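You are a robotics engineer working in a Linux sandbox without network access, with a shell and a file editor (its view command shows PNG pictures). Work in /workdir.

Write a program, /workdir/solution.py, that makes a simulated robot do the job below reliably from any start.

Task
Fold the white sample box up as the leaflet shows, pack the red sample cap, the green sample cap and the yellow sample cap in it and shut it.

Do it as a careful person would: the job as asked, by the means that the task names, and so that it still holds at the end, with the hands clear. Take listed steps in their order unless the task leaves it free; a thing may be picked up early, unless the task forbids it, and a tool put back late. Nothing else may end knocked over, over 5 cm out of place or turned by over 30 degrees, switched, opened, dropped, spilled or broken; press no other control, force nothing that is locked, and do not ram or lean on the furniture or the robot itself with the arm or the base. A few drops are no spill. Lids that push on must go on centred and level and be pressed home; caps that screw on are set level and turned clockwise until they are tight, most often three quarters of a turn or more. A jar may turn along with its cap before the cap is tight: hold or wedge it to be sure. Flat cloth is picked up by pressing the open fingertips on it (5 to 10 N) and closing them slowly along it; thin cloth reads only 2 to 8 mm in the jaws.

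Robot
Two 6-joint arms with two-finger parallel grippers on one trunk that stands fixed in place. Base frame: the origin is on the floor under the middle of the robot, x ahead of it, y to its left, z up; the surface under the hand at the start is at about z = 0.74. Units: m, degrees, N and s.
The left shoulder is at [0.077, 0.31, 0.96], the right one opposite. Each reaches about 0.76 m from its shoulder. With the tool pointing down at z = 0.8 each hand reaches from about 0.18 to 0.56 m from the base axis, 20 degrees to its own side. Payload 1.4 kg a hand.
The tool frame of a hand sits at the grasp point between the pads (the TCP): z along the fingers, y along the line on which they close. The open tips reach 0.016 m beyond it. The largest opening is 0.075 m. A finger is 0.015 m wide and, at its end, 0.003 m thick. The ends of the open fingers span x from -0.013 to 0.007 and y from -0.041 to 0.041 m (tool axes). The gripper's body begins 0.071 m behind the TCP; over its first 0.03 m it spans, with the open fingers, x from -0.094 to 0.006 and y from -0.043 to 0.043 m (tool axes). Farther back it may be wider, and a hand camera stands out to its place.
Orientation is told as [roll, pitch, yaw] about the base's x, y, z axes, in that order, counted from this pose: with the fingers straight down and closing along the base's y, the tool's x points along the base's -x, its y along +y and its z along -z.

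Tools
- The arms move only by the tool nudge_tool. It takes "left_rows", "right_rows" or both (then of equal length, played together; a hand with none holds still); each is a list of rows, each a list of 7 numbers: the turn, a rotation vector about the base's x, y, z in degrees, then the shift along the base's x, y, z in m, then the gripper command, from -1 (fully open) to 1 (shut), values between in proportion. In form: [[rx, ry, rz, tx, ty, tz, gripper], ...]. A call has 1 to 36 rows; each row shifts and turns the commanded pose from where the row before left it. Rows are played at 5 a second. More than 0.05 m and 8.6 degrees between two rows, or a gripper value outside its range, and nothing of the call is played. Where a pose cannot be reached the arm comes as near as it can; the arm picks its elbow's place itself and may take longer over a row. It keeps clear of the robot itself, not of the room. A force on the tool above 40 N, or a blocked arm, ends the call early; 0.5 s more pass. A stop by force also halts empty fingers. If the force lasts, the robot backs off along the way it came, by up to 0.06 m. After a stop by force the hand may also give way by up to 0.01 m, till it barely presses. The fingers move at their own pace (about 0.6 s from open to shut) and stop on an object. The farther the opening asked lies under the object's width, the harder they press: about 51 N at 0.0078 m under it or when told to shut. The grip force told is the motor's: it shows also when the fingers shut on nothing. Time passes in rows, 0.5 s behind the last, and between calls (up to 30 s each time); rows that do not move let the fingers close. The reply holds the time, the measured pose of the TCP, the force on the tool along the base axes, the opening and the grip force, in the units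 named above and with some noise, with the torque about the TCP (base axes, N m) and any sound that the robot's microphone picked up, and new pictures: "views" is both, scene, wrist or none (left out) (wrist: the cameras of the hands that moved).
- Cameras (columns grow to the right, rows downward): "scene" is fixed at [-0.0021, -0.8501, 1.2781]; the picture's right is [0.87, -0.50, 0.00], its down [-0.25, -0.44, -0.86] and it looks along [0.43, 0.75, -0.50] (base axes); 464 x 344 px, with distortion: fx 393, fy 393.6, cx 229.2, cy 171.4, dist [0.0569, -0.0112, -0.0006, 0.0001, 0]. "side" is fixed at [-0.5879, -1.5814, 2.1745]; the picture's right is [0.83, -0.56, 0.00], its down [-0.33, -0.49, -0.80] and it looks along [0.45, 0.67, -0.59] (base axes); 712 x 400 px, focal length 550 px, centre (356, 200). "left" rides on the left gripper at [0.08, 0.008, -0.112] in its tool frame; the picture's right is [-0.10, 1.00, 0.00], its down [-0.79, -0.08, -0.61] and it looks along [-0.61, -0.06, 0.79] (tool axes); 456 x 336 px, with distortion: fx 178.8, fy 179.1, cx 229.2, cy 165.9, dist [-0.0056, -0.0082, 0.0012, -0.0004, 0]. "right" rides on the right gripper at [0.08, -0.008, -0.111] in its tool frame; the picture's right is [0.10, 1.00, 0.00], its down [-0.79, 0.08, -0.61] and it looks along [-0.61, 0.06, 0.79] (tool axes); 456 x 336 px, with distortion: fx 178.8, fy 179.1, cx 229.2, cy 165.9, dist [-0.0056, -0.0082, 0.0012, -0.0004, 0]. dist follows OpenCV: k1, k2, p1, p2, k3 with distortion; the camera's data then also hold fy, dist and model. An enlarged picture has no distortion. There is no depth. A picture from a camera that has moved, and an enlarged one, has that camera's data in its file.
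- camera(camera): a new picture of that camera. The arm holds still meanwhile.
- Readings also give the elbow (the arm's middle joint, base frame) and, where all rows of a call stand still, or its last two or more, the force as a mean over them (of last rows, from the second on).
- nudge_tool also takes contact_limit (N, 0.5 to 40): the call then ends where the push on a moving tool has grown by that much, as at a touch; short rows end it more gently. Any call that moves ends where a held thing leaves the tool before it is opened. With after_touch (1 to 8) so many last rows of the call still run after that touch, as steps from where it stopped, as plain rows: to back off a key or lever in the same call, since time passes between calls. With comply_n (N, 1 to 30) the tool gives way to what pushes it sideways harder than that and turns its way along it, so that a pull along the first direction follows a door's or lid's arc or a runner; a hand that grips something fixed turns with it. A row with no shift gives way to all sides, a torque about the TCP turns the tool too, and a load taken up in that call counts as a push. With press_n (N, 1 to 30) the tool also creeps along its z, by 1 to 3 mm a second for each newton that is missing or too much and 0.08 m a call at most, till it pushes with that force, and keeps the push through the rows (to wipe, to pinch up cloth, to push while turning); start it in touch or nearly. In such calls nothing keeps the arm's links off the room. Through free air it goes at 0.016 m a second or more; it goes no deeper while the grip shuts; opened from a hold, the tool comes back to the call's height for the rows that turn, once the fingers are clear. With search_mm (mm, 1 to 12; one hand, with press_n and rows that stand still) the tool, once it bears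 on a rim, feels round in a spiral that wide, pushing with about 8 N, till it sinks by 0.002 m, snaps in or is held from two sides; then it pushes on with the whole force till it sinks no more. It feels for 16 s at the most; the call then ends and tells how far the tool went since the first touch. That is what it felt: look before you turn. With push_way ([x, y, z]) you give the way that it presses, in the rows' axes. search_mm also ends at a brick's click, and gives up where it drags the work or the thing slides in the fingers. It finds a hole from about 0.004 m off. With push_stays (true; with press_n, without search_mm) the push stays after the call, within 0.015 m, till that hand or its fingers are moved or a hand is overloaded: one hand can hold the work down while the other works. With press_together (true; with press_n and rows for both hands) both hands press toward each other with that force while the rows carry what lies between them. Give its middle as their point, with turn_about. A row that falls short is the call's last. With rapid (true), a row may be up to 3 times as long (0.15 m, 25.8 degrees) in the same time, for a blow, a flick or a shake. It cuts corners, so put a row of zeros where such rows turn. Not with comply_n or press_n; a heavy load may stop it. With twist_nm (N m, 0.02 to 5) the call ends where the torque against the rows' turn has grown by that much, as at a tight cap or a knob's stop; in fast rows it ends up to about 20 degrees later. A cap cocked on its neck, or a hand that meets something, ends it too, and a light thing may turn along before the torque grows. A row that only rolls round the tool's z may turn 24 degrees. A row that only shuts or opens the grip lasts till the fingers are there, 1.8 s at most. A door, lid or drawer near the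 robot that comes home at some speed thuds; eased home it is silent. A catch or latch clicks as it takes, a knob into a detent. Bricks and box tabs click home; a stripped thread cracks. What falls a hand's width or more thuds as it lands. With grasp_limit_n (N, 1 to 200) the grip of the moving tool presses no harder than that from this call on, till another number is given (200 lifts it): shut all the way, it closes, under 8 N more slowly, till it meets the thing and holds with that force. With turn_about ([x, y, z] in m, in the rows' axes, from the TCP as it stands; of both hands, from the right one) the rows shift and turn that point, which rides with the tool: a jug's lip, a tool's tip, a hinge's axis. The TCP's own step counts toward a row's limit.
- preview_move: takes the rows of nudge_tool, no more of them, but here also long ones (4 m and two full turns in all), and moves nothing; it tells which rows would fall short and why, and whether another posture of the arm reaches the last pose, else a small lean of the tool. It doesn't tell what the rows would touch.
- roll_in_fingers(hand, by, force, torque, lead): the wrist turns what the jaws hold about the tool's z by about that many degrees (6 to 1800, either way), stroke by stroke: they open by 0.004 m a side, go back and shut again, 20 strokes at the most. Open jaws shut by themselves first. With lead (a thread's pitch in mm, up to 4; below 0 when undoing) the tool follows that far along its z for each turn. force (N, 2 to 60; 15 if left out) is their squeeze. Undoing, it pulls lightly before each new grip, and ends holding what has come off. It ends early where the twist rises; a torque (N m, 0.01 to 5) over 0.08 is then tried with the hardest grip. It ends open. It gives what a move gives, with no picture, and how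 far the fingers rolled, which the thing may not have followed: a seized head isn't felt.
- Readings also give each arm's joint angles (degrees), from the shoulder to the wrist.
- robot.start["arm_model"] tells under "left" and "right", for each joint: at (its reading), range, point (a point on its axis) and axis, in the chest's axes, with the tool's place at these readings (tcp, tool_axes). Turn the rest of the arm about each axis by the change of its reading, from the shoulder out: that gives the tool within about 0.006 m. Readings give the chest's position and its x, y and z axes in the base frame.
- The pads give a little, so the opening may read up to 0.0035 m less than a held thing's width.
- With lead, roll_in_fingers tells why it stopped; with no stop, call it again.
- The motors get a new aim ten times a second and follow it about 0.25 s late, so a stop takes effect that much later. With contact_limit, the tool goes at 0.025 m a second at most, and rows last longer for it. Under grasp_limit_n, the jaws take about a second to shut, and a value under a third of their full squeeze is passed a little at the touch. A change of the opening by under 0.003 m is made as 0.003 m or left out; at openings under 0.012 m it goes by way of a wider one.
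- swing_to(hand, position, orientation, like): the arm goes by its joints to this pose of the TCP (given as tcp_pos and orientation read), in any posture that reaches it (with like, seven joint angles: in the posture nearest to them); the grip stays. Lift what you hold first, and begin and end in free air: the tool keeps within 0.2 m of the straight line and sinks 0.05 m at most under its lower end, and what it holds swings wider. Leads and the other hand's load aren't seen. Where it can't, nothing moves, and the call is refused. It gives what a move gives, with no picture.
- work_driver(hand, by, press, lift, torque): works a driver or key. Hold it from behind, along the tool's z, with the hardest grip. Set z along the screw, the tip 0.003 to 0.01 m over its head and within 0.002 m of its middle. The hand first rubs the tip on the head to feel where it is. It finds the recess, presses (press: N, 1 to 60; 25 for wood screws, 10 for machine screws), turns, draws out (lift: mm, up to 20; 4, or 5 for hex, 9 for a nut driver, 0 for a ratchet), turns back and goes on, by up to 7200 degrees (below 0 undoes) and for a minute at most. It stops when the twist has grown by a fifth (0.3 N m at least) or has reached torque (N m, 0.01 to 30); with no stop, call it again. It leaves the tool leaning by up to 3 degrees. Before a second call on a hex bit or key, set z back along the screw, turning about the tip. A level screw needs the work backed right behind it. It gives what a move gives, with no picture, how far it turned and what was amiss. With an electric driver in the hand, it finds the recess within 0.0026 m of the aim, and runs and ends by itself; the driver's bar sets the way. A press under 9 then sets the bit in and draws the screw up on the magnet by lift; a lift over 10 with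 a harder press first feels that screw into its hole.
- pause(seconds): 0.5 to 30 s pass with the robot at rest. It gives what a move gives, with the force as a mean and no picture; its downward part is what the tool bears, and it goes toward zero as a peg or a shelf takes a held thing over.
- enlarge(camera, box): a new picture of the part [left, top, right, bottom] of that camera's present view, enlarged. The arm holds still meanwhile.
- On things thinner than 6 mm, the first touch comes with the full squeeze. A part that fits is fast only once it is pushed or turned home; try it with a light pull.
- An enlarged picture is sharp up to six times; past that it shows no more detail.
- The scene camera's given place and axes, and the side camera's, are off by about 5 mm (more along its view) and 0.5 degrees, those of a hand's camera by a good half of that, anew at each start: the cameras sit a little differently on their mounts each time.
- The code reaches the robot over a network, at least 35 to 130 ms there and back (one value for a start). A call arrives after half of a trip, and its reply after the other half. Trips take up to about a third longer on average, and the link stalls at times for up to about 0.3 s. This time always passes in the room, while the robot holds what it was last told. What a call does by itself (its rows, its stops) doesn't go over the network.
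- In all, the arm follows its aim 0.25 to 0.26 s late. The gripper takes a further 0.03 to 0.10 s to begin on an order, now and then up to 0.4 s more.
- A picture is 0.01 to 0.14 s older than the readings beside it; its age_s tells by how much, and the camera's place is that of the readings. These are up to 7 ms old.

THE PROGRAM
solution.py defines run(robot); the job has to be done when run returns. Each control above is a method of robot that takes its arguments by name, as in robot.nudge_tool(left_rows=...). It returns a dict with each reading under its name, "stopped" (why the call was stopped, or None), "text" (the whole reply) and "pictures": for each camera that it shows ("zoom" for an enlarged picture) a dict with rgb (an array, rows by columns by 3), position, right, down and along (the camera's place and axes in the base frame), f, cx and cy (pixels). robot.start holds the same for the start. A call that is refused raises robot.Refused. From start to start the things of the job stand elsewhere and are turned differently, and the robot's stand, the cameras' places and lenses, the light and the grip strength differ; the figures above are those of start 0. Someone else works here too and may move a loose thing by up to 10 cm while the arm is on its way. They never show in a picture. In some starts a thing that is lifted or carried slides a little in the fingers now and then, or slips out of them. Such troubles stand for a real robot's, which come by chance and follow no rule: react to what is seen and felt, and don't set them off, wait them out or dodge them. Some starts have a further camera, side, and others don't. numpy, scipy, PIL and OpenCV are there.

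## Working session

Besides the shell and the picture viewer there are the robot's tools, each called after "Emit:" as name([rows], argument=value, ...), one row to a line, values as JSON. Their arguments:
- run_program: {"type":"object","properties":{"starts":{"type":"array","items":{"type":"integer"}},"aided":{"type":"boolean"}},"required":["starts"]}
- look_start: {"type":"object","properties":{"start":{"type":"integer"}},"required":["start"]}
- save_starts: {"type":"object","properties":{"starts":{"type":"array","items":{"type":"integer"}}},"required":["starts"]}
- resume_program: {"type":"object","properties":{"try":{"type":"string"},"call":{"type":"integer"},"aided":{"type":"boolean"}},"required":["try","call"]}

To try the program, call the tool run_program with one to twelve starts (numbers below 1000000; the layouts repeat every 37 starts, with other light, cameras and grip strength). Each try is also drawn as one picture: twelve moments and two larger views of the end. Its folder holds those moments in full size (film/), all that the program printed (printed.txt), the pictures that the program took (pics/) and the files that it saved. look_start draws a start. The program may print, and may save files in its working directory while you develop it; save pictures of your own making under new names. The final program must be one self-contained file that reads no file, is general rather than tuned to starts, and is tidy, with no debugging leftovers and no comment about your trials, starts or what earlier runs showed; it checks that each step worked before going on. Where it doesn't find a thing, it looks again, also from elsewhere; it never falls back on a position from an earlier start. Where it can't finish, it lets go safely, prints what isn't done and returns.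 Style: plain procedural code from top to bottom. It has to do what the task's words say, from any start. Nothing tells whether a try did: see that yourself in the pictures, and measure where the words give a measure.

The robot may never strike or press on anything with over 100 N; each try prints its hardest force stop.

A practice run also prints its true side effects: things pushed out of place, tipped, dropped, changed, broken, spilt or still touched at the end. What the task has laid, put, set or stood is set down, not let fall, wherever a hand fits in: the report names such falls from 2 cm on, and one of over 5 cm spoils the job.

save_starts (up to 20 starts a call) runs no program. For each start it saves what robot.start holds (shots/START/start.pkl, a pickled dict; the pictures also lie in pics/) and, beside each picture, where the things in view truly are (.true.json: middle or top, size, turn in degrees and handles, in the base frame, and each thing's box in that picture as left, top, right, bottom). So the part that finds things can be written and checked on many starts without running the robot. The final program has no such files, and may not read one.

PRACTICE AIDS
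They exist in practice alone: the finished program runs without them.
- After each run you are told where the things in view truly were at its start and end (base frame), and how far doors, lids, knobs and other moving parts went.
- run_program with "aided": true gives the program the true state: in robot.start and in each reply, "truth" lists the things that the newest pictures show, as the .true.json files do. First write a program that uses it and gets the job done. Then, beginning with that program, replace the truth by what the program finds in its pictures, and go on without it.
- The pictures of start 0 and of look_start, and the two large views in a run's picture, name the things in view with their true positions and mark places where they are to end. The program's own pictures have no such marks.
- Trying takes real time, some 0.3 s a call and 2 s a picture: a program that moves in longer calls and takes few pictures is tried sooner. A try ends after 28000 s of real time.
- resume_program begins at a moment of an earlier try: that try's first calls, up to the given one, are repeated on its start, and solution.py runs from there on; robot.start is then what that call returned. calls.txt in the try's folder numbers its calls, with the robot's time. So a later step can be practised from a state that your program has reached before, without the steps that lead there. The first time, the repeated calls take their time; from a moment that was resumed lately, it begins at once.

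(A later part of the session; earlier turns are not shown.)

View /workdir/pics/m.png

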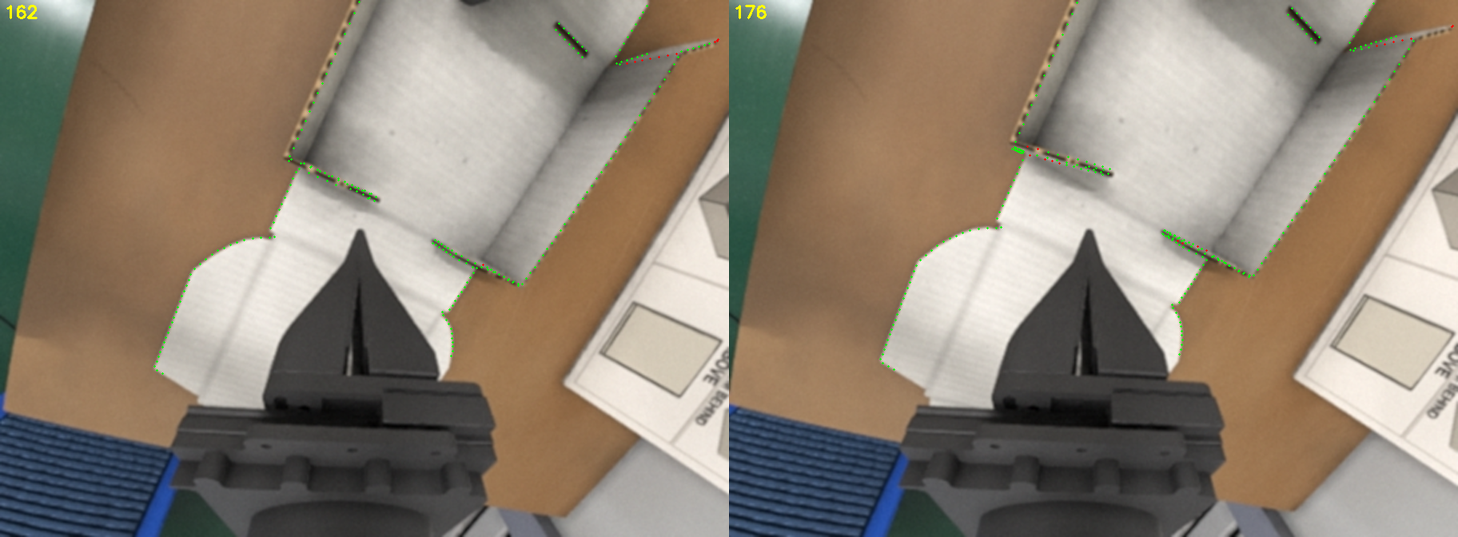

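```bash
cd /workdir; ls; ls runs | tail -5; wc -l src/*; cat src/a_base.py
```

```text
dev
pics
runs
shots
solution.py
src
start0
072_start2
072_start7
073_start2
074_start2
075_start2
  181 src/a_base.py
  244 src/b_move.py
  435 src/c_see.py
  317 src/d_table.py
  259 src/e_fold.py
  153 src/f_lid.py
   87 src/z_run.py
 1676 total
"""Fold the mailer box as its leaflet shows, pack the three sample caps and shut the lid.

Lengths are in mm, angles in degrees and forces in N. The box frame has its origin under the middle of the box's
floor, y toward the lid and z up. The hand cameras fit a hinged model of the card to each picture; that gives the
box's place, its fold angles and the errors of the arms' readings. The arms are soft, so a wanted force is made by
commanding the pose that the joints' springs need for it.
"""
import re
from collections import namedtuple
from types import SimpleNamespace

import cv2
import numpy as np
from numpy.linalg import inv, norm
from scipy.spatial.transform import Rotation

HANDS = ('left', 'right')
X, Y, Z = np.eye(3)
TIP = 16 * Z
TABLE_Z = 740
POINTING_DOWN = np.diag([-1., 1, -1])
JOINTS = [0, 1, 3, 4, 5, 6]
STIFFNESS = np.array([80, 80, 80, 10, 10, 10]) * 1000.
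CAP_RADIUS, CAP_HEIGHT = 29, 26
COLOURS = ('red', 'green', 'yellow')

S = SimpleNamespace()


class Mishap(Exception):
    """A move went wrong; the step can be tried again."""


class Failed(Exception):
    """The job can't be finished."""


# ---------------------------------------------------------------- geometry

def rot(v):
    return Rotation.from_rotvec(np.radians(np.asarray(v, float))).as_matrix()


def rotvec(R):
    return np.degrees(Rotation.from_matrix(R[:3, :3]).as_rotvec())


def frame(R=np.eye(3), p=(0, 0, 0)):
    T = np.eye(4)
    T[:3, :3], T[:3, 3] = R, p
    return T


def twist(x):
    return frame(rot(x[3:6]), x[:3])


def turn_about(point, v):
    R = rot(v)
    return frame(R, point - R @ point)


def flat_frame(x, y, yaw, z=TABLE_Z):
    return frame(rot(yaw * Z), (x, y, z))


def apply(T, P):
    return np.asarray(P, float) @ T[:3, :3].T + T[:3, 3]


def vec(x=0, y=0, z=0):
    return np.array([x, y, z], float)


def unit(v):
    return v / np.maximum(norm(v, axis=-1, keepdims=True), 1e-9)


def cos_sin(a):
    return np.cos(np.radians(a)), np.sin(np.radians(a))


def wrap(a):
    return (a + 180) % 360 - 180


def other(h):
    return 'left' if h == 'right' else 'right'


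# ---------------------------------------------------------------- the arms and their errors

def read_pose(h):
    R = Rotation.from_euler('xyz', S.reading[h + '_orientation'], degrees=True).as_matrix()
    return frame(R @ POINTING_DOWN, np.array(S.reading[h + '_tcp_pos']) * 1000)


def read_joints(h):
    return np.array(S.reading[h + '_joint angles'])[JOINTS]


def opening(h):
    return S.reading[h + '_gripper_width'] * 1000


def nearest_rotation(A):
    U, _, V = np.linalg.svd(A)
    return U @ V


def arm_model(start, h):
    m = start['arm_model'][h]
    chest = frame(nearest_rotation(np.array(start['chest axes']).T), np.array(start['chest position']) * 1000)
    tool = chest @ frame(nearest_rotation(np.array(m['tool_axes']).T), np.array(m['tcp']) * 1000)
    return SimpleNamespace(at=np.array(m['at'])[JOINTS], range=np.array(m['range'])[JOINTS], tool=tool,
                           points=apply(chest, np.array(m['point'])[JOINTS] * 1000),
                           axes=unit(np.array(m['axis'])[JOINTS] @ chest[:3, :3].T))


def forward(h, q):
    """The tool's pose, and a point and the axis of each joint."""
    m = S.arm[h]
    T, points, axes = np.eye(4), np.zeros((6, 3)), np.zeros((6, 3))
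    for i, R in enumerate(rot(m.axes * (q - m.at)[:, None])):
        points[i], axes[i] = apply(T, m.points[i]), T[:3, :3] @ m.axes[i]
        T = T @ frame(R, m.points[i] - R @ m.points[i])
    return T @ m.tool, points, axes


def inverse(h, T):
    """Joint angles for a pose, and by how much they miss it."""
    m = S.arm[h]
    d = T[:3, 3] - m.points[0]
    q = np.array([np.degrees(np.arctan2(d[1], d[0])) * m.axes[0, 2], 45, 85, 40, 90, 0])
    for _ in range(50):
        now, points, axes = forward(h, q)
        e = np.r_[T[:3, 3] - now[:3, 3], 200 * np.radians(rotvec(T @ inv(now)))]
        if norm(e) < 0.05:
            break
        J = np.c_[np.cross(axes, now[:3, 3] - points), 200 * axes].T
        dq = np.degrees(np.linalg.solve(J.T @ J + 10 * np.eye(6), J.T @ e))
        q = np.clip(q + dq * min(1, 20 / np.abs(dq).max()), *m.range.T)
    return q, norm(e)


# The estimate holds the box's x, y, yaw and z, and for each arm: joint offsets, joint scale errors, the error of
# its base, and what is left over at the hand in its present posture.
ARM_PART = {'left': slice(4, 28), 'right': slice(28, 52)}
ARM_SPREAD = np.array([1, 1, 1.5, 2, 2, 3] + [0.5] * 6 + [2.5, 2.5, 2.5, 0.4, 1, 0.3] + [1.2] * 3 + [0.4] * 3)


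def box_frame(x=None):
    return flat_frame(*(S.estimate if x is None else x)[:4])


def true_pose(h, T, q, x=None):
    e = (S.estimate if x is None else x)[ARM_PART[h]]
    base = frame(p=S.arm[h].points[0])
    return (base @ twist(e[12:18]) @ inv(base) @ forward(h, q + e[:6] + e[6:12] * np.radians(q))[0]
            @ inv(forward(h, q)[0]) @ T @ twist(e[18:]))


def hand_in_box(h):
    return inv(box_frame()) @ true_pose(h, read_pose(h), read_joints(h))


def where(h, at=TIP):
    return apply(hand_in_box(h), at)


def hand_parts(w):
    """Convex parts of a hand in its tool frame: the fingers, then the body."""
    tip = [(7, 0, 16), (-6, 0, 16), (7, 3, 16), (-6, 3, 16)]
    middle = [(7, 0, -12), (7, 8, -12), (-32, 0, -12), (-32, 8, -12)]
    root = [(7, 0, -64), (7, 29, -64), (-96, 0, -55), (-96, 12, -55)]
    fingers = [(np.array(p, float) + w / 2 * Y) * [1, s, 1] for p in (tip + middle, middle + root) for s in (1, -1)]
    return fingers + [np.array([(x, y, z) for x in (8, -96) for y in (-46, 46) for z in (-60, -150)], float)]


CAMERA_BODY = np.array([(x, y, z) for x in (68, 110) for y in (-24, 24) for z in (-102, -140)], float)
```

```bash
cd /workdir; cat src/b_move.py
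```

```text
# ---------------------------------------------------------------- motion

# An aim puts the tool's point `at` on P with the orientation R (box frame), the jaws at w, pushing with F.
Aim = namedtuple('Aim', 'P R w F at', defaults=(0, vec(), TIP))


def pointing(camera, *leans):
    """Fingers down with the camera toward that azimuth of the box; then the body leans toward (x, y), pair by pair."""
    R = rot((camera + 180) * Z) @ POINTING_DOWN
    for x, y in leans:
        R = rot((-y, x, 0)) @ R
    return R


def fingertip(R, toward, w):
    """The tip of the finger that lies toward the given direction."""
    return TIP + np.sign(R[:, 1] @ toward) * w / 2 * Y


def shifted(a, d):
    return a._replace(P=a.P + d, F=vec())


def wanted_pose(a):
    return box_frame() @ frame(a.R, a.P - a.R @ a.at)


def in_reach(h, a):
    q, miss = inverse(h, wanted_pose(a))
    return miss < 1 and q[2] > 32 and np.abs(q[:, None] - S.arm[h].range).min() > 4


def eased(h, a, also=(), most=30):
    """The aim's orientation, leant toward the shoulder as far as the reach asks."""
    d = unit((apply(inv(box_frame()), S.arm[h].points[0]) - a.P) * [1, 1, 0])
    for lean in np.arange(0, most + 1, 3):
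        R = rot(lean * np.cross(Z, d)) @ a.R
        if all(in_reach(h, a._replace(P=P, R=R)) for P in (a.P, *also)):
            break
    return R


def command(h, a):
    """The pose to command for an aim, and the jaws' opening."""
    B, T = box_frame(), wanted_pose(a)
    q, _ = inverse(h, T)
    T = T @ inv(true_pose(h, T, q)) @ T
    now, points, axes = forward(h, q)
    J = np.cross(axes, apply(now, a.at) - points)
    give = J @ B[:3, :3] @ a.F / STIFFNESS
    give *= min(1, 125 / max(norm(give @ J), 1))
    T = forward(h, q + np.degrees(give))[0] @ inv(now) @ T
    return frame(p=S.bias[h][:3]) @ turn_about(apply(T, a.at), S.bias[h][3:]) @ T, a.w


def call(name, **arguments):
    try:
        reply = getattr(S.robot, name)(**arguments)
    except S.robot.Refused as refusal:
        raise Mishap(str(refusal))
    if 'left_tcp_pos' in reply:
        S.reading = reply
    S.clicks += sum(str(v).count('click') for k, v in reply.items() if 'sound' in k or 'heard' in k)
    return reply


def part_way(A, B, t):
    return frame(rot(t * rotvec(B @ inv(A))) @ A[:3, :3], A[:3, 3] + t * (B - A)[:3, 3])


def steps_to(h, goals, step, turn):
    out, last = [], S.sent[h][0]
    for T, w in goals:
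        n = max(1, int(np.ceil(max(norm((T - last)[:3, 3]) / step, norm(rotvec(T @ inv(last))) / turn) - 1e-6)))
        out += [(part_way(last, T, i / n), w) for i in range(1, n + 1)]
        last = T
    return out


def row_between(A, B, w):
    return [float(v) for v in (*rotvec(B @ inv(A)), *(B - A)[:3, 3] / 1000, np.clip(1 - w / 37.5, -1, 1))]


def play(goals, step=20, turn=8, wait=0, **options):
    """Send commanded poses as rows, the hands in step. A row that falls short ends its call; the rest is sent anew."""
    paths = {h: steps_to(h, G, step, turn) for h, G in goals.items()}
    n = max(map(len, paths.values())) + wait
    paths = {h: path + path[-1:] * (n - len(path)) for h, path in paths.items()}
    for _ in range(n // 36 + 4):
        poses = {h: [S.sent[h]] + steps_to(h, path[:36], 49, 8.5)[:36] for h, path in paths.items()}
        count = max(map(len, poses.values())) - 1
        poses = {h: P + P[-1:] * (count + 1 - len(P)) for h, P in poses.items()}
        rows = {h + '_rows': [row_between(A, B, w) for (A, _), (B, w) in zip(P, P[1:])] for h, P in poses.items()}
        reply = call('nudge_tool', **rows, **options)
        short = {h: re.search(r'row (\d+):.*?short by ([\d.]+) m and ([\d.]+)', str(v)) for h in paths
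                 for k, v in reply.items() if k.startswith(h + ' hand out of reach')}
        count = min([count] + [int(m[1]) for m in short.values() if m])
        for h, P in poses.items():
            (A, _), (B, w) = P[count - 1:count + 1]
            if short.get(h):
                missed = (1000 * float(short[h][2]) + 3 * float(short[h][3])) / (
                    norm((B - A)[:3, 3]) + 3 * norm(rotvec(B @ inv(A))) + 0.1)
                B = part_way(B, A, min(missed, 1))
            S.sent[h] = read_pose(h) if reply.get('stopped') else B, w
        if reply.get('stopped'):
            raise Mishap(reply['stopped'])
        paths = {h: path[count:] for h, path in paths.items()}
        if not any(paths.values()):
            return
    raise Mishap('an arm cannot get to where it is wanted')


def take_stock(h):
    """In free air a hand stands where it was sent; if it doesn't, its command is taken from its reading."""
    T, (sent, w) = read_pose(h), S.sent[h]
    astray = norm((T - sent)[:3, 3]) > 9 or norm(rotvec(T @ inv(sent))) > 3
    if astray:
        S.sent[h] = T, w
    return astray


def move(h, *aims, steady=True, **options):
    """Move one hand through its aims. A hand that holds the box down answers the push, and the box follows it."""
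    goals, o = {h: [command(h, a) for a in aims]}, other(h)
    if S.holding[o] and steady:
        goals[o] = [holding_command(o, -0.8 * aims[-1].F)]
    play(goals, **options)
    if S.holding[o]:
        now = apply(box_frame(), where(o))
        S.estimate[:2] += (now - S.held_at)[:2]
        S.held_at = now


def learn(h, a, gain=1., most=60):
    """Take the hand's lag behind an aim into its later commands."""
    T, B = hand_in_box(h), box_frame()[:3, :3]
    e = a.P - apply(T, a.at)
    S.bias[h] = S.bias[h] + gain * np.r_[B @ e, B @ rotvec(a.R @ T[:3, :3].T)]
    S.bias[h][:3] *= min(1, most / max(norm(S.bias[h][:3]), 1e-6))
    S.bias[h][3:] = np.clip(S.bias[h][3:], -12, 12)
    return norm(e)


def forget(h):
    S.bias[h] = np.zeros(6)


def settle(h, a, times=2, step=15):
    for i in range(times):
        move(h, a, step=step, wait=1)
        miss = learn(h, a, 0.7 if i else 1)
        if miss > 25:
            raise Mishap('the %s hand is held up' % h)
        if miss < 1.5:
            break


def trace(h, aims, gain=0.7, most=40, step=15, limit=28, **options):
    for a in aims:
        move(h, a, step=step, turn=5, wait=1, **options)
        if learn(h, a, gain, most) > limit:
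            raise Mishap('the %s hand is held up' % h)


def lowest(T):
    return apply(T, np.vstack(hand_parts(40) + [CAMERA_BODY]))[:, 2].min() - S.estimate[3]


def travel(h, a, clear=75):
    """Go through free air by the joints, with the hand kept above everything on the table."""
    forget(h)
    start, (goal, w) = S.sent[h][0], command(h, a)
    q0, q1 = inverse(h, start)[0], inverse(h, goal)[0]
    n = int(max(np.abs(q1 - q0).max() / 7, norm((goal - start)[:3, 3]) / 35)) + 1
    path = [start]
    for t in np.arange(1, n) / n:
        path.append(frame(forward(h, q0 + t * (q1 - q0))[0][:3, :3], start[:3, 3] + t * (goal - start)[:3, 3]))
    path = [frame(p=max(0, clear - lowest(T)) * Z) @ T for T in path + [goal]]
    play({h: [(T, w) for T in path + [goal]]}, step=40, turn=8.4, wait=1)
    if take_stock(h):
        if norm((S.sent[h][0] - goal)[:3, 3]) > 40:
            raise Mishap('the %s hand is held up' % h)
        play({h: [(goal, w)]}, wait=1)


def from_table(P, R):
    """An aim given in the robot's base frame, with heights above the table."""
    B = inv(box_frame())
    return Aim(apply(B, P + S.estimate[3] * Z), B[:3, :3] @ R)


def park(h, clear=75):
    release(h)
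    a = from_table(vec(280, 380 if h == 'left' else -380, 200), POINTING_DOWN)
    if norm(where(h) - a.P) > 30:
        travel(h, a._replace(w=75), clear)


def holding_command(h, side=vec()):
    a = S.holding[h]
    rest = command(h, a._replace(F=vec()))[0]
    for share in np.arange(1, 0.3, -0.05):
        out = command(h, a._replace(F=side * [1, 1, 0] + share * a.F))
        if norm((out[0] - rest)[:3, 3]) < 115:
            break
    return out


def hold(h, P, R, force=18):
    """Press the card down on the table with the shut fingertips."""
    if S.holding[h] and norm(S.holding[h].P - P) < 1:
        return
    release(h)
    a = Aim(P, eased(h, Aim(P, R), [P + 70 * Z]), F=-force * Z)
    travel(h, shifted(a, 70 * Z))
    look(h)
    move(h, shifted(a, 8 * Z), step=25)
    move(h, a._replace(F=-2 * Z), step=4, wait=1)
    S.holding[h] = a
    play({h: [holding_command(h)]}, step=25, wait=1)
    S.held_at = apply(box_frame(), where(h))


def release(h):
    a, S.holding[h] = S.holding[h], None
    if a:
        move(h, shifted(a, 0), shifted(a, 85 * Z), step=25)


def back_off():
    """Stop pushing, let go, and lift both hands straight up."""
    S.holding = dict.fromkeys(HANDS)
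    for h in HANDS:
        T, w = read_pose(h), opening(h)
        if w > 1 and S.reading[h + '_grasp_force'] > 3:
            w = min(75, w + 18)
        forget(h)
        try:
            play({h: [(T, w)]}, step=30, wait=3, grasp_limit_n=200)
            play({h: [(frame(p=max(0, 90 - lowest(T)) * Z) @ T, w)]}, step=15, wait=1)
        except Mishap as trouble:
            print('While backing off:', trouble)
        take_stock(h)
```

```bash
cd /workdir; cat src/c_see.py
```

```text
# ---------------------------------------------------------------- the card

def panel(parent, corners, folds, cuts=()):
    """A convex panel of the flat card; its first edge is its hinge. `cuts` are further edges: start, end, outward."""
    V = np.array(corners, float)
    E = np.roll(V, -1, 0) - V
    N = unit(E[:, ::-1] * [1, -1])
    N *= np.sign(((V - V.mean(0)) * N).sum(1))[:, None]
    edges = [(V[i], E[i], N[i], i in folds) for i in range(len(V))]
    edges += [(np.array(a), np.subtract(b, a), n, False) for a, b, n in cuts]
    rim = []
    for start, e, n, fold in edges:
        k = max(1, int(norm(e) / 5))
        rim += [(*(start + e * (j + 0.5) / k), *n, fold) for j in range(k)]
    return SimpleNamespace(parent=parent, corners=V, normals=N, offsets=(V * N).sum(1), rim=np.array(rim),
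                           axis=np.cross(vec(*-N[0]), Z), hinge=vec(*V[0], 1.5))


def band(parent, half, y0, y1, folds, end=None, cuts=()):
    return panel(parent, [(-half, y0), (half, y0), (end or half, y1), (-(end or half), y1)], folds, cuts)


def card_model():
    slots = [((x, -84.5 + 2.4 * s), (x + 36, -84.5 + 2.4 * s), (0, -s)) for x in (-65.5, 29.5) for s in (1, -1)]
    tabs = [((x, -200), (x + 34, -200), (0, -1)) for x in (-64, 30)]
    card = {'floor': band(None, 86.4, -91.6, 91.6, (0, 1, 2, 3), cuts=slots),
            'front': band('floor', 88, -91.6, -142.6, (0, 2)),
            'top': band('front', 83.5, -142.6, -149.6, (0, 2)),
            'inner': band('top', 83.5, -149.6, -197, (0,), 82, tabs),
            'back': band('floor', 87, 91.6, 142.6, (0, 2)),
            'lid': band('back', 82, 142.6, 316, (0, 1, 2, 3)),
            'flap': band('lid', 77, 316, 359, (0,), 66)}
    inner = card['inner']
    inner.rim = inner.rim[(inner.rim[:, 1] != -197) | (np.abs(np.abs(inner.rim[:, 0]) - 47) > 19)]
    for s in (1, -1):
        def ear(t, end):
            corners = [(89.7, 88.2), (136.1, 88.2), (136.1, 127), (126, end), (89.7, end)]
            return panel(('side', s), np.multiply(corners, (s, t)), (0,))
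        wing = [(82, 146), (82, 309), (125.5, 292), (125.5, 196.5), (116, 175), (103, 159), (93, 151.5)]
        side = [(86.4, -88.2), (86.4, 88.2), (138, 88.2), (138, -88.2)]
        card['side', s] = panel('floor', np.multiply(side, (s, 1)), (0, 1, 3))
        card['ear', s, -1], card['ear', s, 1] = ear(-1, 147), ear(1, 145.5)
        card['wing', s] = panel('lid', np.multiply(wing, (s, 1)), (0,))
    return card


CARD = card_model()
PANELS = list(CARD)
HINGES = PANELS[1:]


def carried_by(name):
    """The panel and all that hang on it."""
    return [name] + [k for n in HINGES if CARD[n].parent == name for k in carried_by(n)]


def panel_frames(angles):
    F = {'floor': np.eye(4)}
    for n in HINGES:
        F[n] = F[CARD[n].parent] @ turn_about(CARD[n].hinge, CARD[n].axis * angles[n])
    return F


def card_corners(angles):
    F = panel_frames(angles)
    return [apply(F[n], np.c_[p.corners, np.full(len(p.corners), 1.5)]) for n, p in CARD.items()]


def first_hit(F, eye, P, own, grow):
    """How far along the rays from the eye to P (1 at P) another panel is met."""
    nearest = np.full(len(P), np.inf)
    for j, (n, p) in enumerate(CARD.items()):
        e, D = apply(inv(F[n]), eye), (P - eye) @ F[n][:3, :3]
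        t = (1.5 - e[2]) / np.where(np.abs(D[:, 2]) < 1e-6, 1e-6, D[:, 2])
        inside = ((e[:2] + t[:, None] * D[:, :2]) @ p.normals.T < p.offsets + grow).all(1)
        nearest = np.where(inside & (t > 0) & (own != j), np.minimum(nearest, t), nearest)
    return nearest


def outline(view, C, angles, leave_out=()):
    """Points at which a camera at C sees white card end against the table or against a brown cut edge."""
    F, eye, rows = panel_frames(angles), C[:3, 3], []
    for j, (n, p) in enumerate(CARD.items()):
        if n not in leave_out:
            e, k = apply(inv(F[n]), eye), len(p.rim)
            up = np.sign(e[2] - 1.5)
            P, N = np.c_[p.rim[:, :2], np.full(k, 1.5 + 1.5 * up)], np.c_[p.rim[:, 2:4], np.zeros(k)]
            out = unit(np.cross(np.cross(N, Z), e - P))
            out *= np.sign(np.einsum('ni,ni->n', out, N - 0.05 * up * Z))[:, None]
            rows.append(np.c_[apply(F[n], P), apply(F[n], P - 3 * up * Z), out @ F[n][:3, :3].T, np.full(k, j),
                              p.rim[:, 4], -3 * up * out[:, 2], 45 * (out * N).sum(1)])
    A = np.vstack(rows)
    Q = apply(inv(C), A[:, :3])
    A = A[(Q[:, 2] > 20) & (np.abs(Q[:, :2]).max(1) < 1.6 * Q[:, 2]) & (sample(view.hidden, project(view, Q), 1) < 0.01)]
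    P, back, out, (own, fold, cut_width, face_width) = A[:, :3], A[:, 3:6], A[:, 6:9], A[:, 9:].T
    far = norm(P - eye, axis=1)
    pixel = far / view.f
    aside = 3 * out * pixel[:, None]
    seen = first_hit(F, eye, P, own, 1) > 1 - 2.5 / far
    cut = (fold == 0) & (cut_width > 1.2 * pixel) & (first_hit(F, eye, (P + 2 * back) / 3, own, 0.3) > 1 - 1 / far)
    white = (face_width > 3 * pixel) | np.isfinite(first_hit(F, eye, P - aside, own, -1))
    first = seen & white & (cut | np.isinf(first_hit(F, eye, P + aside, own, 1)))
    behind = first_hit(F, eye, back + aside, own, -1)
    second = seen & cut & np.isfinite(behind) & (behind > 1 + 8 / far)
    ok = np.r_[np.flatnonzero(first), np.flatnonzero(second)]
    P, out = np.vstack([P[first], back[second]]), np.vstack([out[first], -out[second]])
    Q = apply(inv(C), P)
    U = project(view, Q)
    D = np.stack([(project(view, Q + 0.01 * r) - U) / 0.01 for r in C[:3, :3]], -1)
    across = unit(np.einsum('nij,nj->ni', D, np.cross(out, P - eye))[:, ::-1] * [1, -1])
    across *= np.sign(np.einsum('ni,nij,nj->n', across, D, out))[:, None]
    return SimpleNamespace(P=P, U=U, across=across, gradient=np.einsum('ni,nij->nj', across, D), frames=F,
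                           panel=own[ok].astype(int), noise=np.hypot(0.6, (0.5 + 0.5 * fold[ok]) / pixel[ok]))


# ---------------------------------------------------------------- pictures

def project(view, Q):
    z = np.maximum(Q[..., 2], 1e-6)
    x, y = np.clip(Q[..., 0] / z, -1.9, 1.9), np.clip(Q[..., 1] / z, -1.9, 1.9)
    k1, k2, p1, p2, k3 = view.dist
    r = x * x + y * y
    return np.stack([view.f * (x * k + 2 * p1 * x * y + p2 * (r + 2 * x * x)) + view.cx,
                     view.fy * (y * k + p1 * (r + 2 * y * y) + 2 * p2 * x * y) + view.cy], -1)


def sample(image, U, outside=0):
    V = U.reshape(-1, 2).astype(np.float32)
    grid = np.vstack([V, np.zeros((1000 - len(V) % 1000, 2), np.float32)]).reshape(-1, 1000, 2)
    values = cv2.remap(image.astype(np.float32), grid, None, cv2.INTER_LINEAR, borderValue=outside)
    return values.ravel()[:len(V)].reshape(U.shape[:-1])


def peak_shift(profile, i):
    k = np.arange(len(i))
    i = np.clip(i, 1, profile.shape[1] - 2)
    a, b, c = profile[k, i - 1], profile[k, i], profile[k, i + 1]
    return np.clip(0.5 * (a - c) / np.minimum(a - 2 * b + c, -1e-6), -1, 1)


def make_view(h, picture):
    """A picture split into what tells white card from brown table, with the robot's own parts masked."""
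    rgb = cv2.GaussianBlur(picture['rgb'].astype(np.float32), (0, 0), 0.6)
    R, G, B = rgb.transpose(2, 0, 1)
    warm, off = (R - B) / (R + B + 20), np.abs(G - (R + B) / 2)
    brown = (warm > 0.19) & (warm < 0.6) & (off < 0.2 * (R - B))
    ratio = np.median(B[brown] / R[brown]) if brown.sum() > 500 else 0.45
    view = SimpleNamespace(h=h, T=read_pose(h), q=read_joints(h), w=opening(h), rgb=rgb, warm=warm, brown=brown,
                           white=B - ratio * R, pale=(np.abs(warm - 0.02) < 0.14) & (off < 0.08 * G + 4) & (G > 85),
                           f=picture['f'], fy=picture.get('fy', picture['f']), cx=picture['cx'], cy=picture['cy'],
                           dist=picture.get('dist', np.zeros(5)))
    if h not in S.mount:
        axes = nearest_rotation(np.array([picture[k] for k in ('right', 'down', 'along')]).T)
        S.mount[h] = inv(view.T) @ frame(axes, np.array(picture['position']) * 1000)
    if view.w > 50 and len(S.mounts_seen[h]) < 5:
        S.mounts_seen[h].append(fit_mount(view))
        places, weights = zip(*S.mounts_seen[h])
        S.mount[h][:3, 3] = np.average(places, 0, np.array(weights) ** 8 + 1e-9)
    o = other(h)
    T, points, _ = forward(o, read_joints(o))
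    cube = 40 * np.array([(x, y, z) for x in (1, -1) for y in (1, -1) for z in (1, -1)])
    wrist = apply(T, (-44, 0, -150))
    links = [np.vstack([a + cube, b + cube]) for a, b in ((wrist, points[3]), (points[3], points[2]))]
    theirs = [apply(T, P) for P in hand_parts(opening(o)) + [CAMERA_BODY]] + links
    mask = np.zeros(R.shape, np.uint8)
    for P in hand_parts(view.w) + [apply(inv(view.T), P) for P in theirs]:
        Q = apply(inv(S.mount[h]), P)
        Q = Q[Q[:, 2] > 3]
        if len(Q) > 2:
            cv2.fillConvexPoly(mask, cv2.convexHull(project(view, Q).round().astype(np.int32)), 1)
    view.hidden = cv2.dilate(mask, np.ones((5, 5), np.uint8)).astype(np.float32)
    return view


def take_view(h):
    return make_view(h, call('camera', camera=h)['pictures'][h])


def camera_pose(view, x=None):
    return true_pose(view.h, view.T, view.q, x) @ S.mount[view.h]


def fit_mount(view):
    """Where the camera truly sits on its hand, from the outline of the open fingers; and how well that fits."""
    zi, zo = np.arange(14, -21, -3.), np.arange(14, -29, -3.)
    inner = np.c_[np.interp(-zi, [-14, -8, 20], [-7, -13, -38.4]), np.interp(-zi, [-14, 0, 20], [0.3, 0.6, 1.8]), zi]
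    outer = np.c_[6 + 0 * zo, np.interp(-zo, [-14, -8, 11, 28], [2.8, 4, 7.3, 14.3]), zo]
    P = np.vstack([inner, outer, (6, 1.2, 14.9)]) + view.w / 2 * Y
    along = np.array([(0.68, 0, 0.73)] * len(zi) + [(0, -0.25, 0.97)] * len(zo) + [Y])
    out = np.array([-Y] * len(zi) + [Y] * len(zo) + [Z])
    P, along, out = [np.vstack([A, A * [1, -1, 1]]) for A in (P, along, out)]
    M, x = S.mount[view.h], vec()

    def pixels(x, P):
        return project(view, apply(inv(M), P) - x)

    for reach in (10, 7, 4, 3, 3):
        U, t = pixels(x, P), np.arange(-reach, reach + 0.1, 0.5)
        n = unit((pixels(x, P + along) - U)[:, ::-1] * [1, -1])
        n *= np.sign(((pixels(x, P + out) - U) * n).sum(1))[:, None]
        deep, inside, outside = [sample(view.rgb[..., 0], U[:, None] + (t + d)[:, None] * n[:, None])
                                 for d in (-2, -0.8, 0.8)]
        rise = (outside - inside) * (deep < 115)
        r = t[rise.argmax(1)] + 0.5 * peak_shift(rise, rise.argmax(1))
        J, d = np.stack([((pixels(x + e, P) - U) * n).sum(1) for e in np.eye(3)], 1), vec()
        for scale in (0.5, 0.3, 0.2, 0.15):
            w = np.clip(rise.max(1) / 25, 0, 1) ** 2 / (1 + ((r - J @ d) / (scale * reach)) ** 2)
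            d = np.linalg.solve(J.T @ (J * w[:, None]) + 0.01 * np.eye(3), J.T @ (w * r) - 0.01 * x)
        x = x + d
    return apply(M, x), (np.abs(r - J @ d) < 0.7).mean()


def find_edges(view, o, spread):
    """For each outline point: how far across the outline a step from white to brown lies, and how clear it is."""
    t = np.arange(-np.ceil(2.5 * spread.max()) - 2, np.ceil(2.5 * spread.max()) + 2.5)
    G = o.U[:, None] + t[:, None] * o.across[:, None]
    white, warm, t = sample(view.white, G), sample(view.warm, G), t[2:-2]
    drop, inside = white[:, 1:-3] - white[:, 3:-1], np.minimum(warm[:, :-4], warm[:, 1:-3])
    tint = np.clip((np.maximum(warm[:, 3:-1], warm[:, 4:]) - inside) / 0.08, 0, 1)
    clear = np.clip(5 * drop / (np.maximum(white[:, :-4], white[:, 1:-3]).clip(0) + 25), 0, 1) * tint
    clear *= (inside < 0.17) & (sample(view.hidden, G, 1)[:, 2:-2] < 0.01) & (np.abs(t) <= 2.5 * spread[:, None] + 0.5)
    clear[:, 1:-1] *= (drop[:, 1:-1] >= drop[:, :-2]) & (drop[:, 1:-1] > drop[:, 2:])
    clear[:, [0, -1]] = 0
    i = (clear * np.exp(-0.5 * (t / (1.6 * spread[:, None])) ** 2)).argmax(1)
    return t[i] + peak_shift(drop, i), clear[np.arange(len(i)), i]


def fit_card(view, C0, cov, angles0, doubt, leave_out=()):
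    """Refine the camera's pose in the box frame, and the doubtful hinge angles, on the card's edges."""
    free = [n for n in HINGES if doubt[n] > 0 and n not in leave_out]
    moves = np.array([[p in carried_by(n) for n in free] for p in PANELS], float)
    prior = np.diag([0.] * 6 + [doubt[n] ** -2. for n in free])
    prior[:6, :6] = inv(cov)
    x, unsure = np.zeros(len(prior)), inv(prior)
    fit = SimpleNamespace(C=C0, angles=angles0, hits=0, share=0)
    for turn in range(10):
        o = outline(view, fit.C, fit.angles, leave_out)
        if len(o.P) < 10:
            return SimpleNamespace(hits=0, share=0)
        swings = [np.cross(o.frames[n][:3, :3] @ CARD[n].axis, o.P - apply(o.frames[n], CARD[n].hinge)) for n in free]
        J = np.column_stack([-o.gradient, np.radians(np.cross(o.gradient, o.P - fit.C[:3, 3]))]
                            + [np.radians((s * o.gradient).sum(1)) * moves[o.panel, i] for i, s in enumerate(swings)])
        spread = np.clip(np.sqrt(np.einsum('ni,ij,nj->n', J, unsure, J)), 1.2, 9)
        r, clear = find_edges(view, o, spread)
        d = np.zeros(len(x))
        for scale in (1, 0.7, 0.5, 0.35, 0.35):
            w = clear / (6 * o.noise ** 2) / (1 + ((r - J @ d) / np.maximum(scale * spread, 1.5 * o.noise)) ** 2) ** 2
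            post = inv(J.T @ (J * w[:, None]) + prior)
            d = post @ (J.T @ (w * r) - prior @ x)
        x, unsure = x + d, 0.25 * unsure + post
        hit = (clear > 0.15) & (np.abs(r - J @ d) < 2.2 * o.noise)
        fit = SimpleNamespace(C=frame(rot(x[3:6]) @ C0[:3, :3], C0[:3, 3] + x[:3]), shift=x[:6], cov=post[:6, :6],
                              angles={**angles0, **{n: angles0[n] + a for n, a in zip(free, x[6:])}},
                              doubt=dict(zip(free, np.sqrt(np.diag(post))[6:])), hits=hit.sum(), share=hit.mean(),
                              hit=hit, outline=o)
        if turn >= 3 and np.abs(J @ d).max() < 0.3 and spread.max() < 2.5:
            break
    return fit


def scan_hinge(view, C, name, leave_out):
    """The angle of a hinge, out of all it may have, that fits the picture best."""
    angles = np.arange(*S.unknown[name], 2.5)
    scores = -np.minimum(((angles - S.angle[name]) / 12) ** 2, 3)
    for i, a in enumerate(angles):
        o = outline(view, C, {**S.angle, name: a}, leave_out)
        if len(o.P):
            r, clear = find_edges(view, o, np.full(len(o.P), 1.4))
            scores[i] += (np.minimum(2 * clear, 1) * np.exp(-0.5 * (r / (o.noise + 1)) ** 2) - 0.35).sum()
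    rivals = scores[np.abs(angles - angles[scores.argmax()]) > 15]
    return angles[scores.argmax()], scores.max() - (rivals.max() if len(rivals) else -np.inf)


def expect(name, angle, doubt=3, anywhere=None):
    """Note what a hinge should have come to; `anywhere` is the range in which to search for it."""
    S.angle[name], S.doubt[name] = angle, doubt
    if anywhere:
        S.unknown[name] = anywhere


def may_have_moved(mm, degrees):
    S.cov[:3, :3] += np.diag([mm, mm, degrees]) ** 2


def predicted_camera(view):
    """The camera's pose in the box frame, how it depends on the estimate, and the estimate's covariance."""
    part = ARM_PART[view.h]
    rest = np.arange(part.stop - 6, part.stop)
    x, cov = S.estimate.copy(), S.cov.copy()
    x[rest], cov[rest], cov[:, rest] = 0, 0, 0
    cov[rest, rest] = ARM_SPREAD[-6:] ** 2
    C, H = inv(box_frame(x)) @ camera_pose(view, x), np.zeros((6, len(x)))
    for i in [0, 1, 2, 3, *range(part.start, part.stop)]:
        y = x + 0.05 * np.eye(len(x))[i]
        D = inv(box_frame(y)) @ camera_pose(view, y)
        H[:, i] = np.r_[(D - C)[:3, 3], rotvec(D @ inv(C))] / 0.05
    return C, H, x, cov


def fits(fit):
    return fit.hits >= 30 and fit.share > 0.62


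def absorb(view):
    """Update the box, the hinges and the arm's errors from a view. False if the card isn't where it was expected."""
    C, H, x, cov = predicted_camera(view)
    V = H @ cov @ H.T

    def unknown():
        return [k for n in S.unknown for k in carried_by(n)]

    fit = fit_card(view, C, V, S.angle, S.doubt, unknown())
    if not fits(fit):
        return False
    if S.unknown:
        for name in [n for n in HINGES if n in S.unknown]:
            others = [k for n in S.unknown if n != name for k in carried_by(n)]
            if name not in others:
                angle, margin = scan_hinge(view, fit.C, name, others)
                if margin > 3.5:
                    expect(name, angle)
                    del S.unknown[name]
        again = fit_card(view, C, V, S.angle, S.doubt, unknown())
        fit = again if fits(again) else fit
    gain = cov @ H.T @ inv(V)
    S.estimate, S.cov = x + gain @ fit.shift, cov + gain @ (fit.cov - V) @ gain.T
    S.angle = dict(fit.angles)
    S.doubt.update({n: max(d, 1.) for n, d in fit.doubt.items()})
    for h in HANDS:
        if S.holding[h]:
            S.held_at = apply(box_frame(), where(h))
    return True


GRID_X, GRID_Y, CELL = np.arange(60, 900, 5.), np.arange(-850, 600, 5.), 5.
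GRID = np.stack(np.meshgrid(GRID_X, GRID_Y, indexing='ij'), -1)


def from_above(view, image):
    """A picture laid on the table's plane; zero where the view shows nothing of it."""
    Q = apply(inv(camera_pose(view)), np.dstack([GRID, np.full(GRID.shape[:2], S.estimate[3])]))
    U = project(view, Q)
    good = (Q[..., 2] > 20) & (np.abs(Q[..., :2]).max(-1) < 1.6 * Q[..., 2]) & (norm(Q, axis=-1) < 720)
    return sample(image, U) * good * (sample(view.hidden, U, 1) < 0.01)


def draw(polygons, origin, shape):
    mask = np.zeros(shape, np.uint8)
    for P in polygons:
        cv2.fillConvexPoly(mask, ((P[:, :2] - origin)[:, ::-1] / CELL * 16).round().astype(np.int32), 1, shift=4)
    return mask


def grown(mask, mm):
    return cv2.distanceTransform((mask == 0).astype(np.uint8), cv2.DIST_L2, 5) * CELL <= mm


def search(view, yaws):
    """Look for the box anywhere in a view, by its shape against the table, and take the place that fits best."""
    seen = from_above(view, view.pale * 1. - view.brown).astype(np.float32)
    seen = np.pad(seen, 80)
    eye = apply(inv(box_frame()), camera_pose(view)[:3, 3])
    shadow = [eye + (P - eye) * eye[2] / np.maximum(eye[2] - P[:, 2:], 0.4 * eye[2]) for P in card_corners(S.angle)]
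    found = []
    for yaw in yaws:
        inside = draw([P @ rot(yaw * Z).T for P in shadow], -400, (161, 161)) > 0
        shape = 0.25 * inside + 0.75 * (inside & grown(~inside, 25)) - (grown(inside, 25) & ~inside)
        score = cv2.matchTemplate(seen, shape.astype(np.float32), cv2.TM_CCORR)
        found.append((score.max(), *GRID[np.unravel_index(score.argmax(), score.shape)], yaw))
    before, tried = (S.estimate.copy(), S.cov.copy()), []
    S.cov[:3], S.cov[:, :3] = 0, 0
    may_have_moved(12, 3)
    for _, *place in sorted(found, reverse=True):
        if len(tried) < 4 and all(abs(wrap(place[2] - t[2][2])) > 12 for t in tried):
            S.estimate[:3] = place
            C, H, _, cov = predicted_camera(view)
            fit = fit_card(view, C, H @ cov @ H.T, S.angle, S.doubt, [k for n in S.unknown for k in carried_by(n)])
            tried.append((fits(fit), fit.hits * fit.share, place))
    good, score, S.estimate[:3] = max(tried)
    if good and score > 60 and absorb(view):
        return True
    S.estimate, S.cov = before
    return False


def look(h):
    """See the box with one hand's camera; search for it if it has been moved."""
    view = take_view(h)
    may_have_moved(3, 1)
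    for wider in range(2):
        if absorb(view):
            return view
        may_have_moved(12, 4)
    if search(view, S.estimate[2] + np.arange(-40, 41, 5)):
        raise Mishap('the box has moved')
    raise Mishap('the %s camera does not see the box where it was' % h)


def colour_mask(view, colour):
    R, G, B = view.rgb.transpose(2, 0, 1)
    mask = {'red': (R > 40) & (R - G > 0.42 * R) & (np.abs(G - B) < 0.22 * (R - B)),
            'green': (G > 25) & (G - R > 0.3 * G) & (G - B > 0.2 * G),
            'yellow': (R > 50) & (G - B > 0.52 * R) & (G > 0.66 * R) & (G < 1.1 * R)}[colour]
    return cv2.morphologyEx((mask & (view.hidden == 0)).astype(np.uint8), cv2.MORPH_CLOSE, np.ones((3, 3), np.uint8))


def find_cap(view, colour):
    """The middle of an upright cap of that colour on the table, from the rays that graze it, and how much is seen."""
    C, best = camera_pose(view), (None, 0)
    K = np.array([[view.f, 0, view.cx], [0, view.fy, view.cy], [0, 0, 1]])
    covered = cv2.dilate(view.hidden, np.ones((5, 5), np.uint8))
    for contour in cv2.findContours(colour_mask(view, colour), cv2.RETR_EXTERNAL, cv2.CHAIN_APPROX_NONE)[0]:
        U = contour[:, 0].astype(float)
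        U = U[(sample(covered, U + 2, 1) + sample(covered, U - 2, 1)) < 0.01]
        if len(U) < 20:
            continue
        rays = np.c_[cv2.undistortPoints(U[:, None], K, np.array(view.dist, float))[:, 0], np.ones(len(U))] @ C[:3, :3].T
        if rays[:, 2].max() > -0.2:
            continue
        low, high = [(C[:3, 3] + rays * (S.estimate[3] + z - C[2, 3]) / rays[:, 2:])[:, :2] for z in (1, CAP_HEIGHT)]
        middle = (low + high).mean(0) / 2
        pixel = norm(vec(*middle, S.estimate[3]) - C[:3, 3]) / view.f
        for scale in (20, 20, 12, 8, 5, 3, 2, 2, 2, 2):
            t = np.clip(((middle - low) * (high - low)).sum(1) / (((high - low) ** 2).sum(1) + 1e-6), 0, 1)
            d = low + t[:, None] * (high - low) - middle
            r, n = norm(d, axis=1) - CAP_RADIUS + 0.5 * pixel, unit(d)
            w = 1 / (1 + (r / scale) ** 2) ** 2
            middle = middle + np.linalg.solve(n.T @ (n * w[:, None]) + 0.5 * np.eye(2), n.T @ (w * r))
        near = np.abs(r) < 1.5 + 1.2 * pixel
        share = len(np.unique(np.arctan2(*n[near].T) // (np.pi / 12))) / 24
        if near.mean() > 0.45 and pixel < 4.2 and middle[0] > S.edge and share > best[1]:
            best = middle, share
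    return best
```

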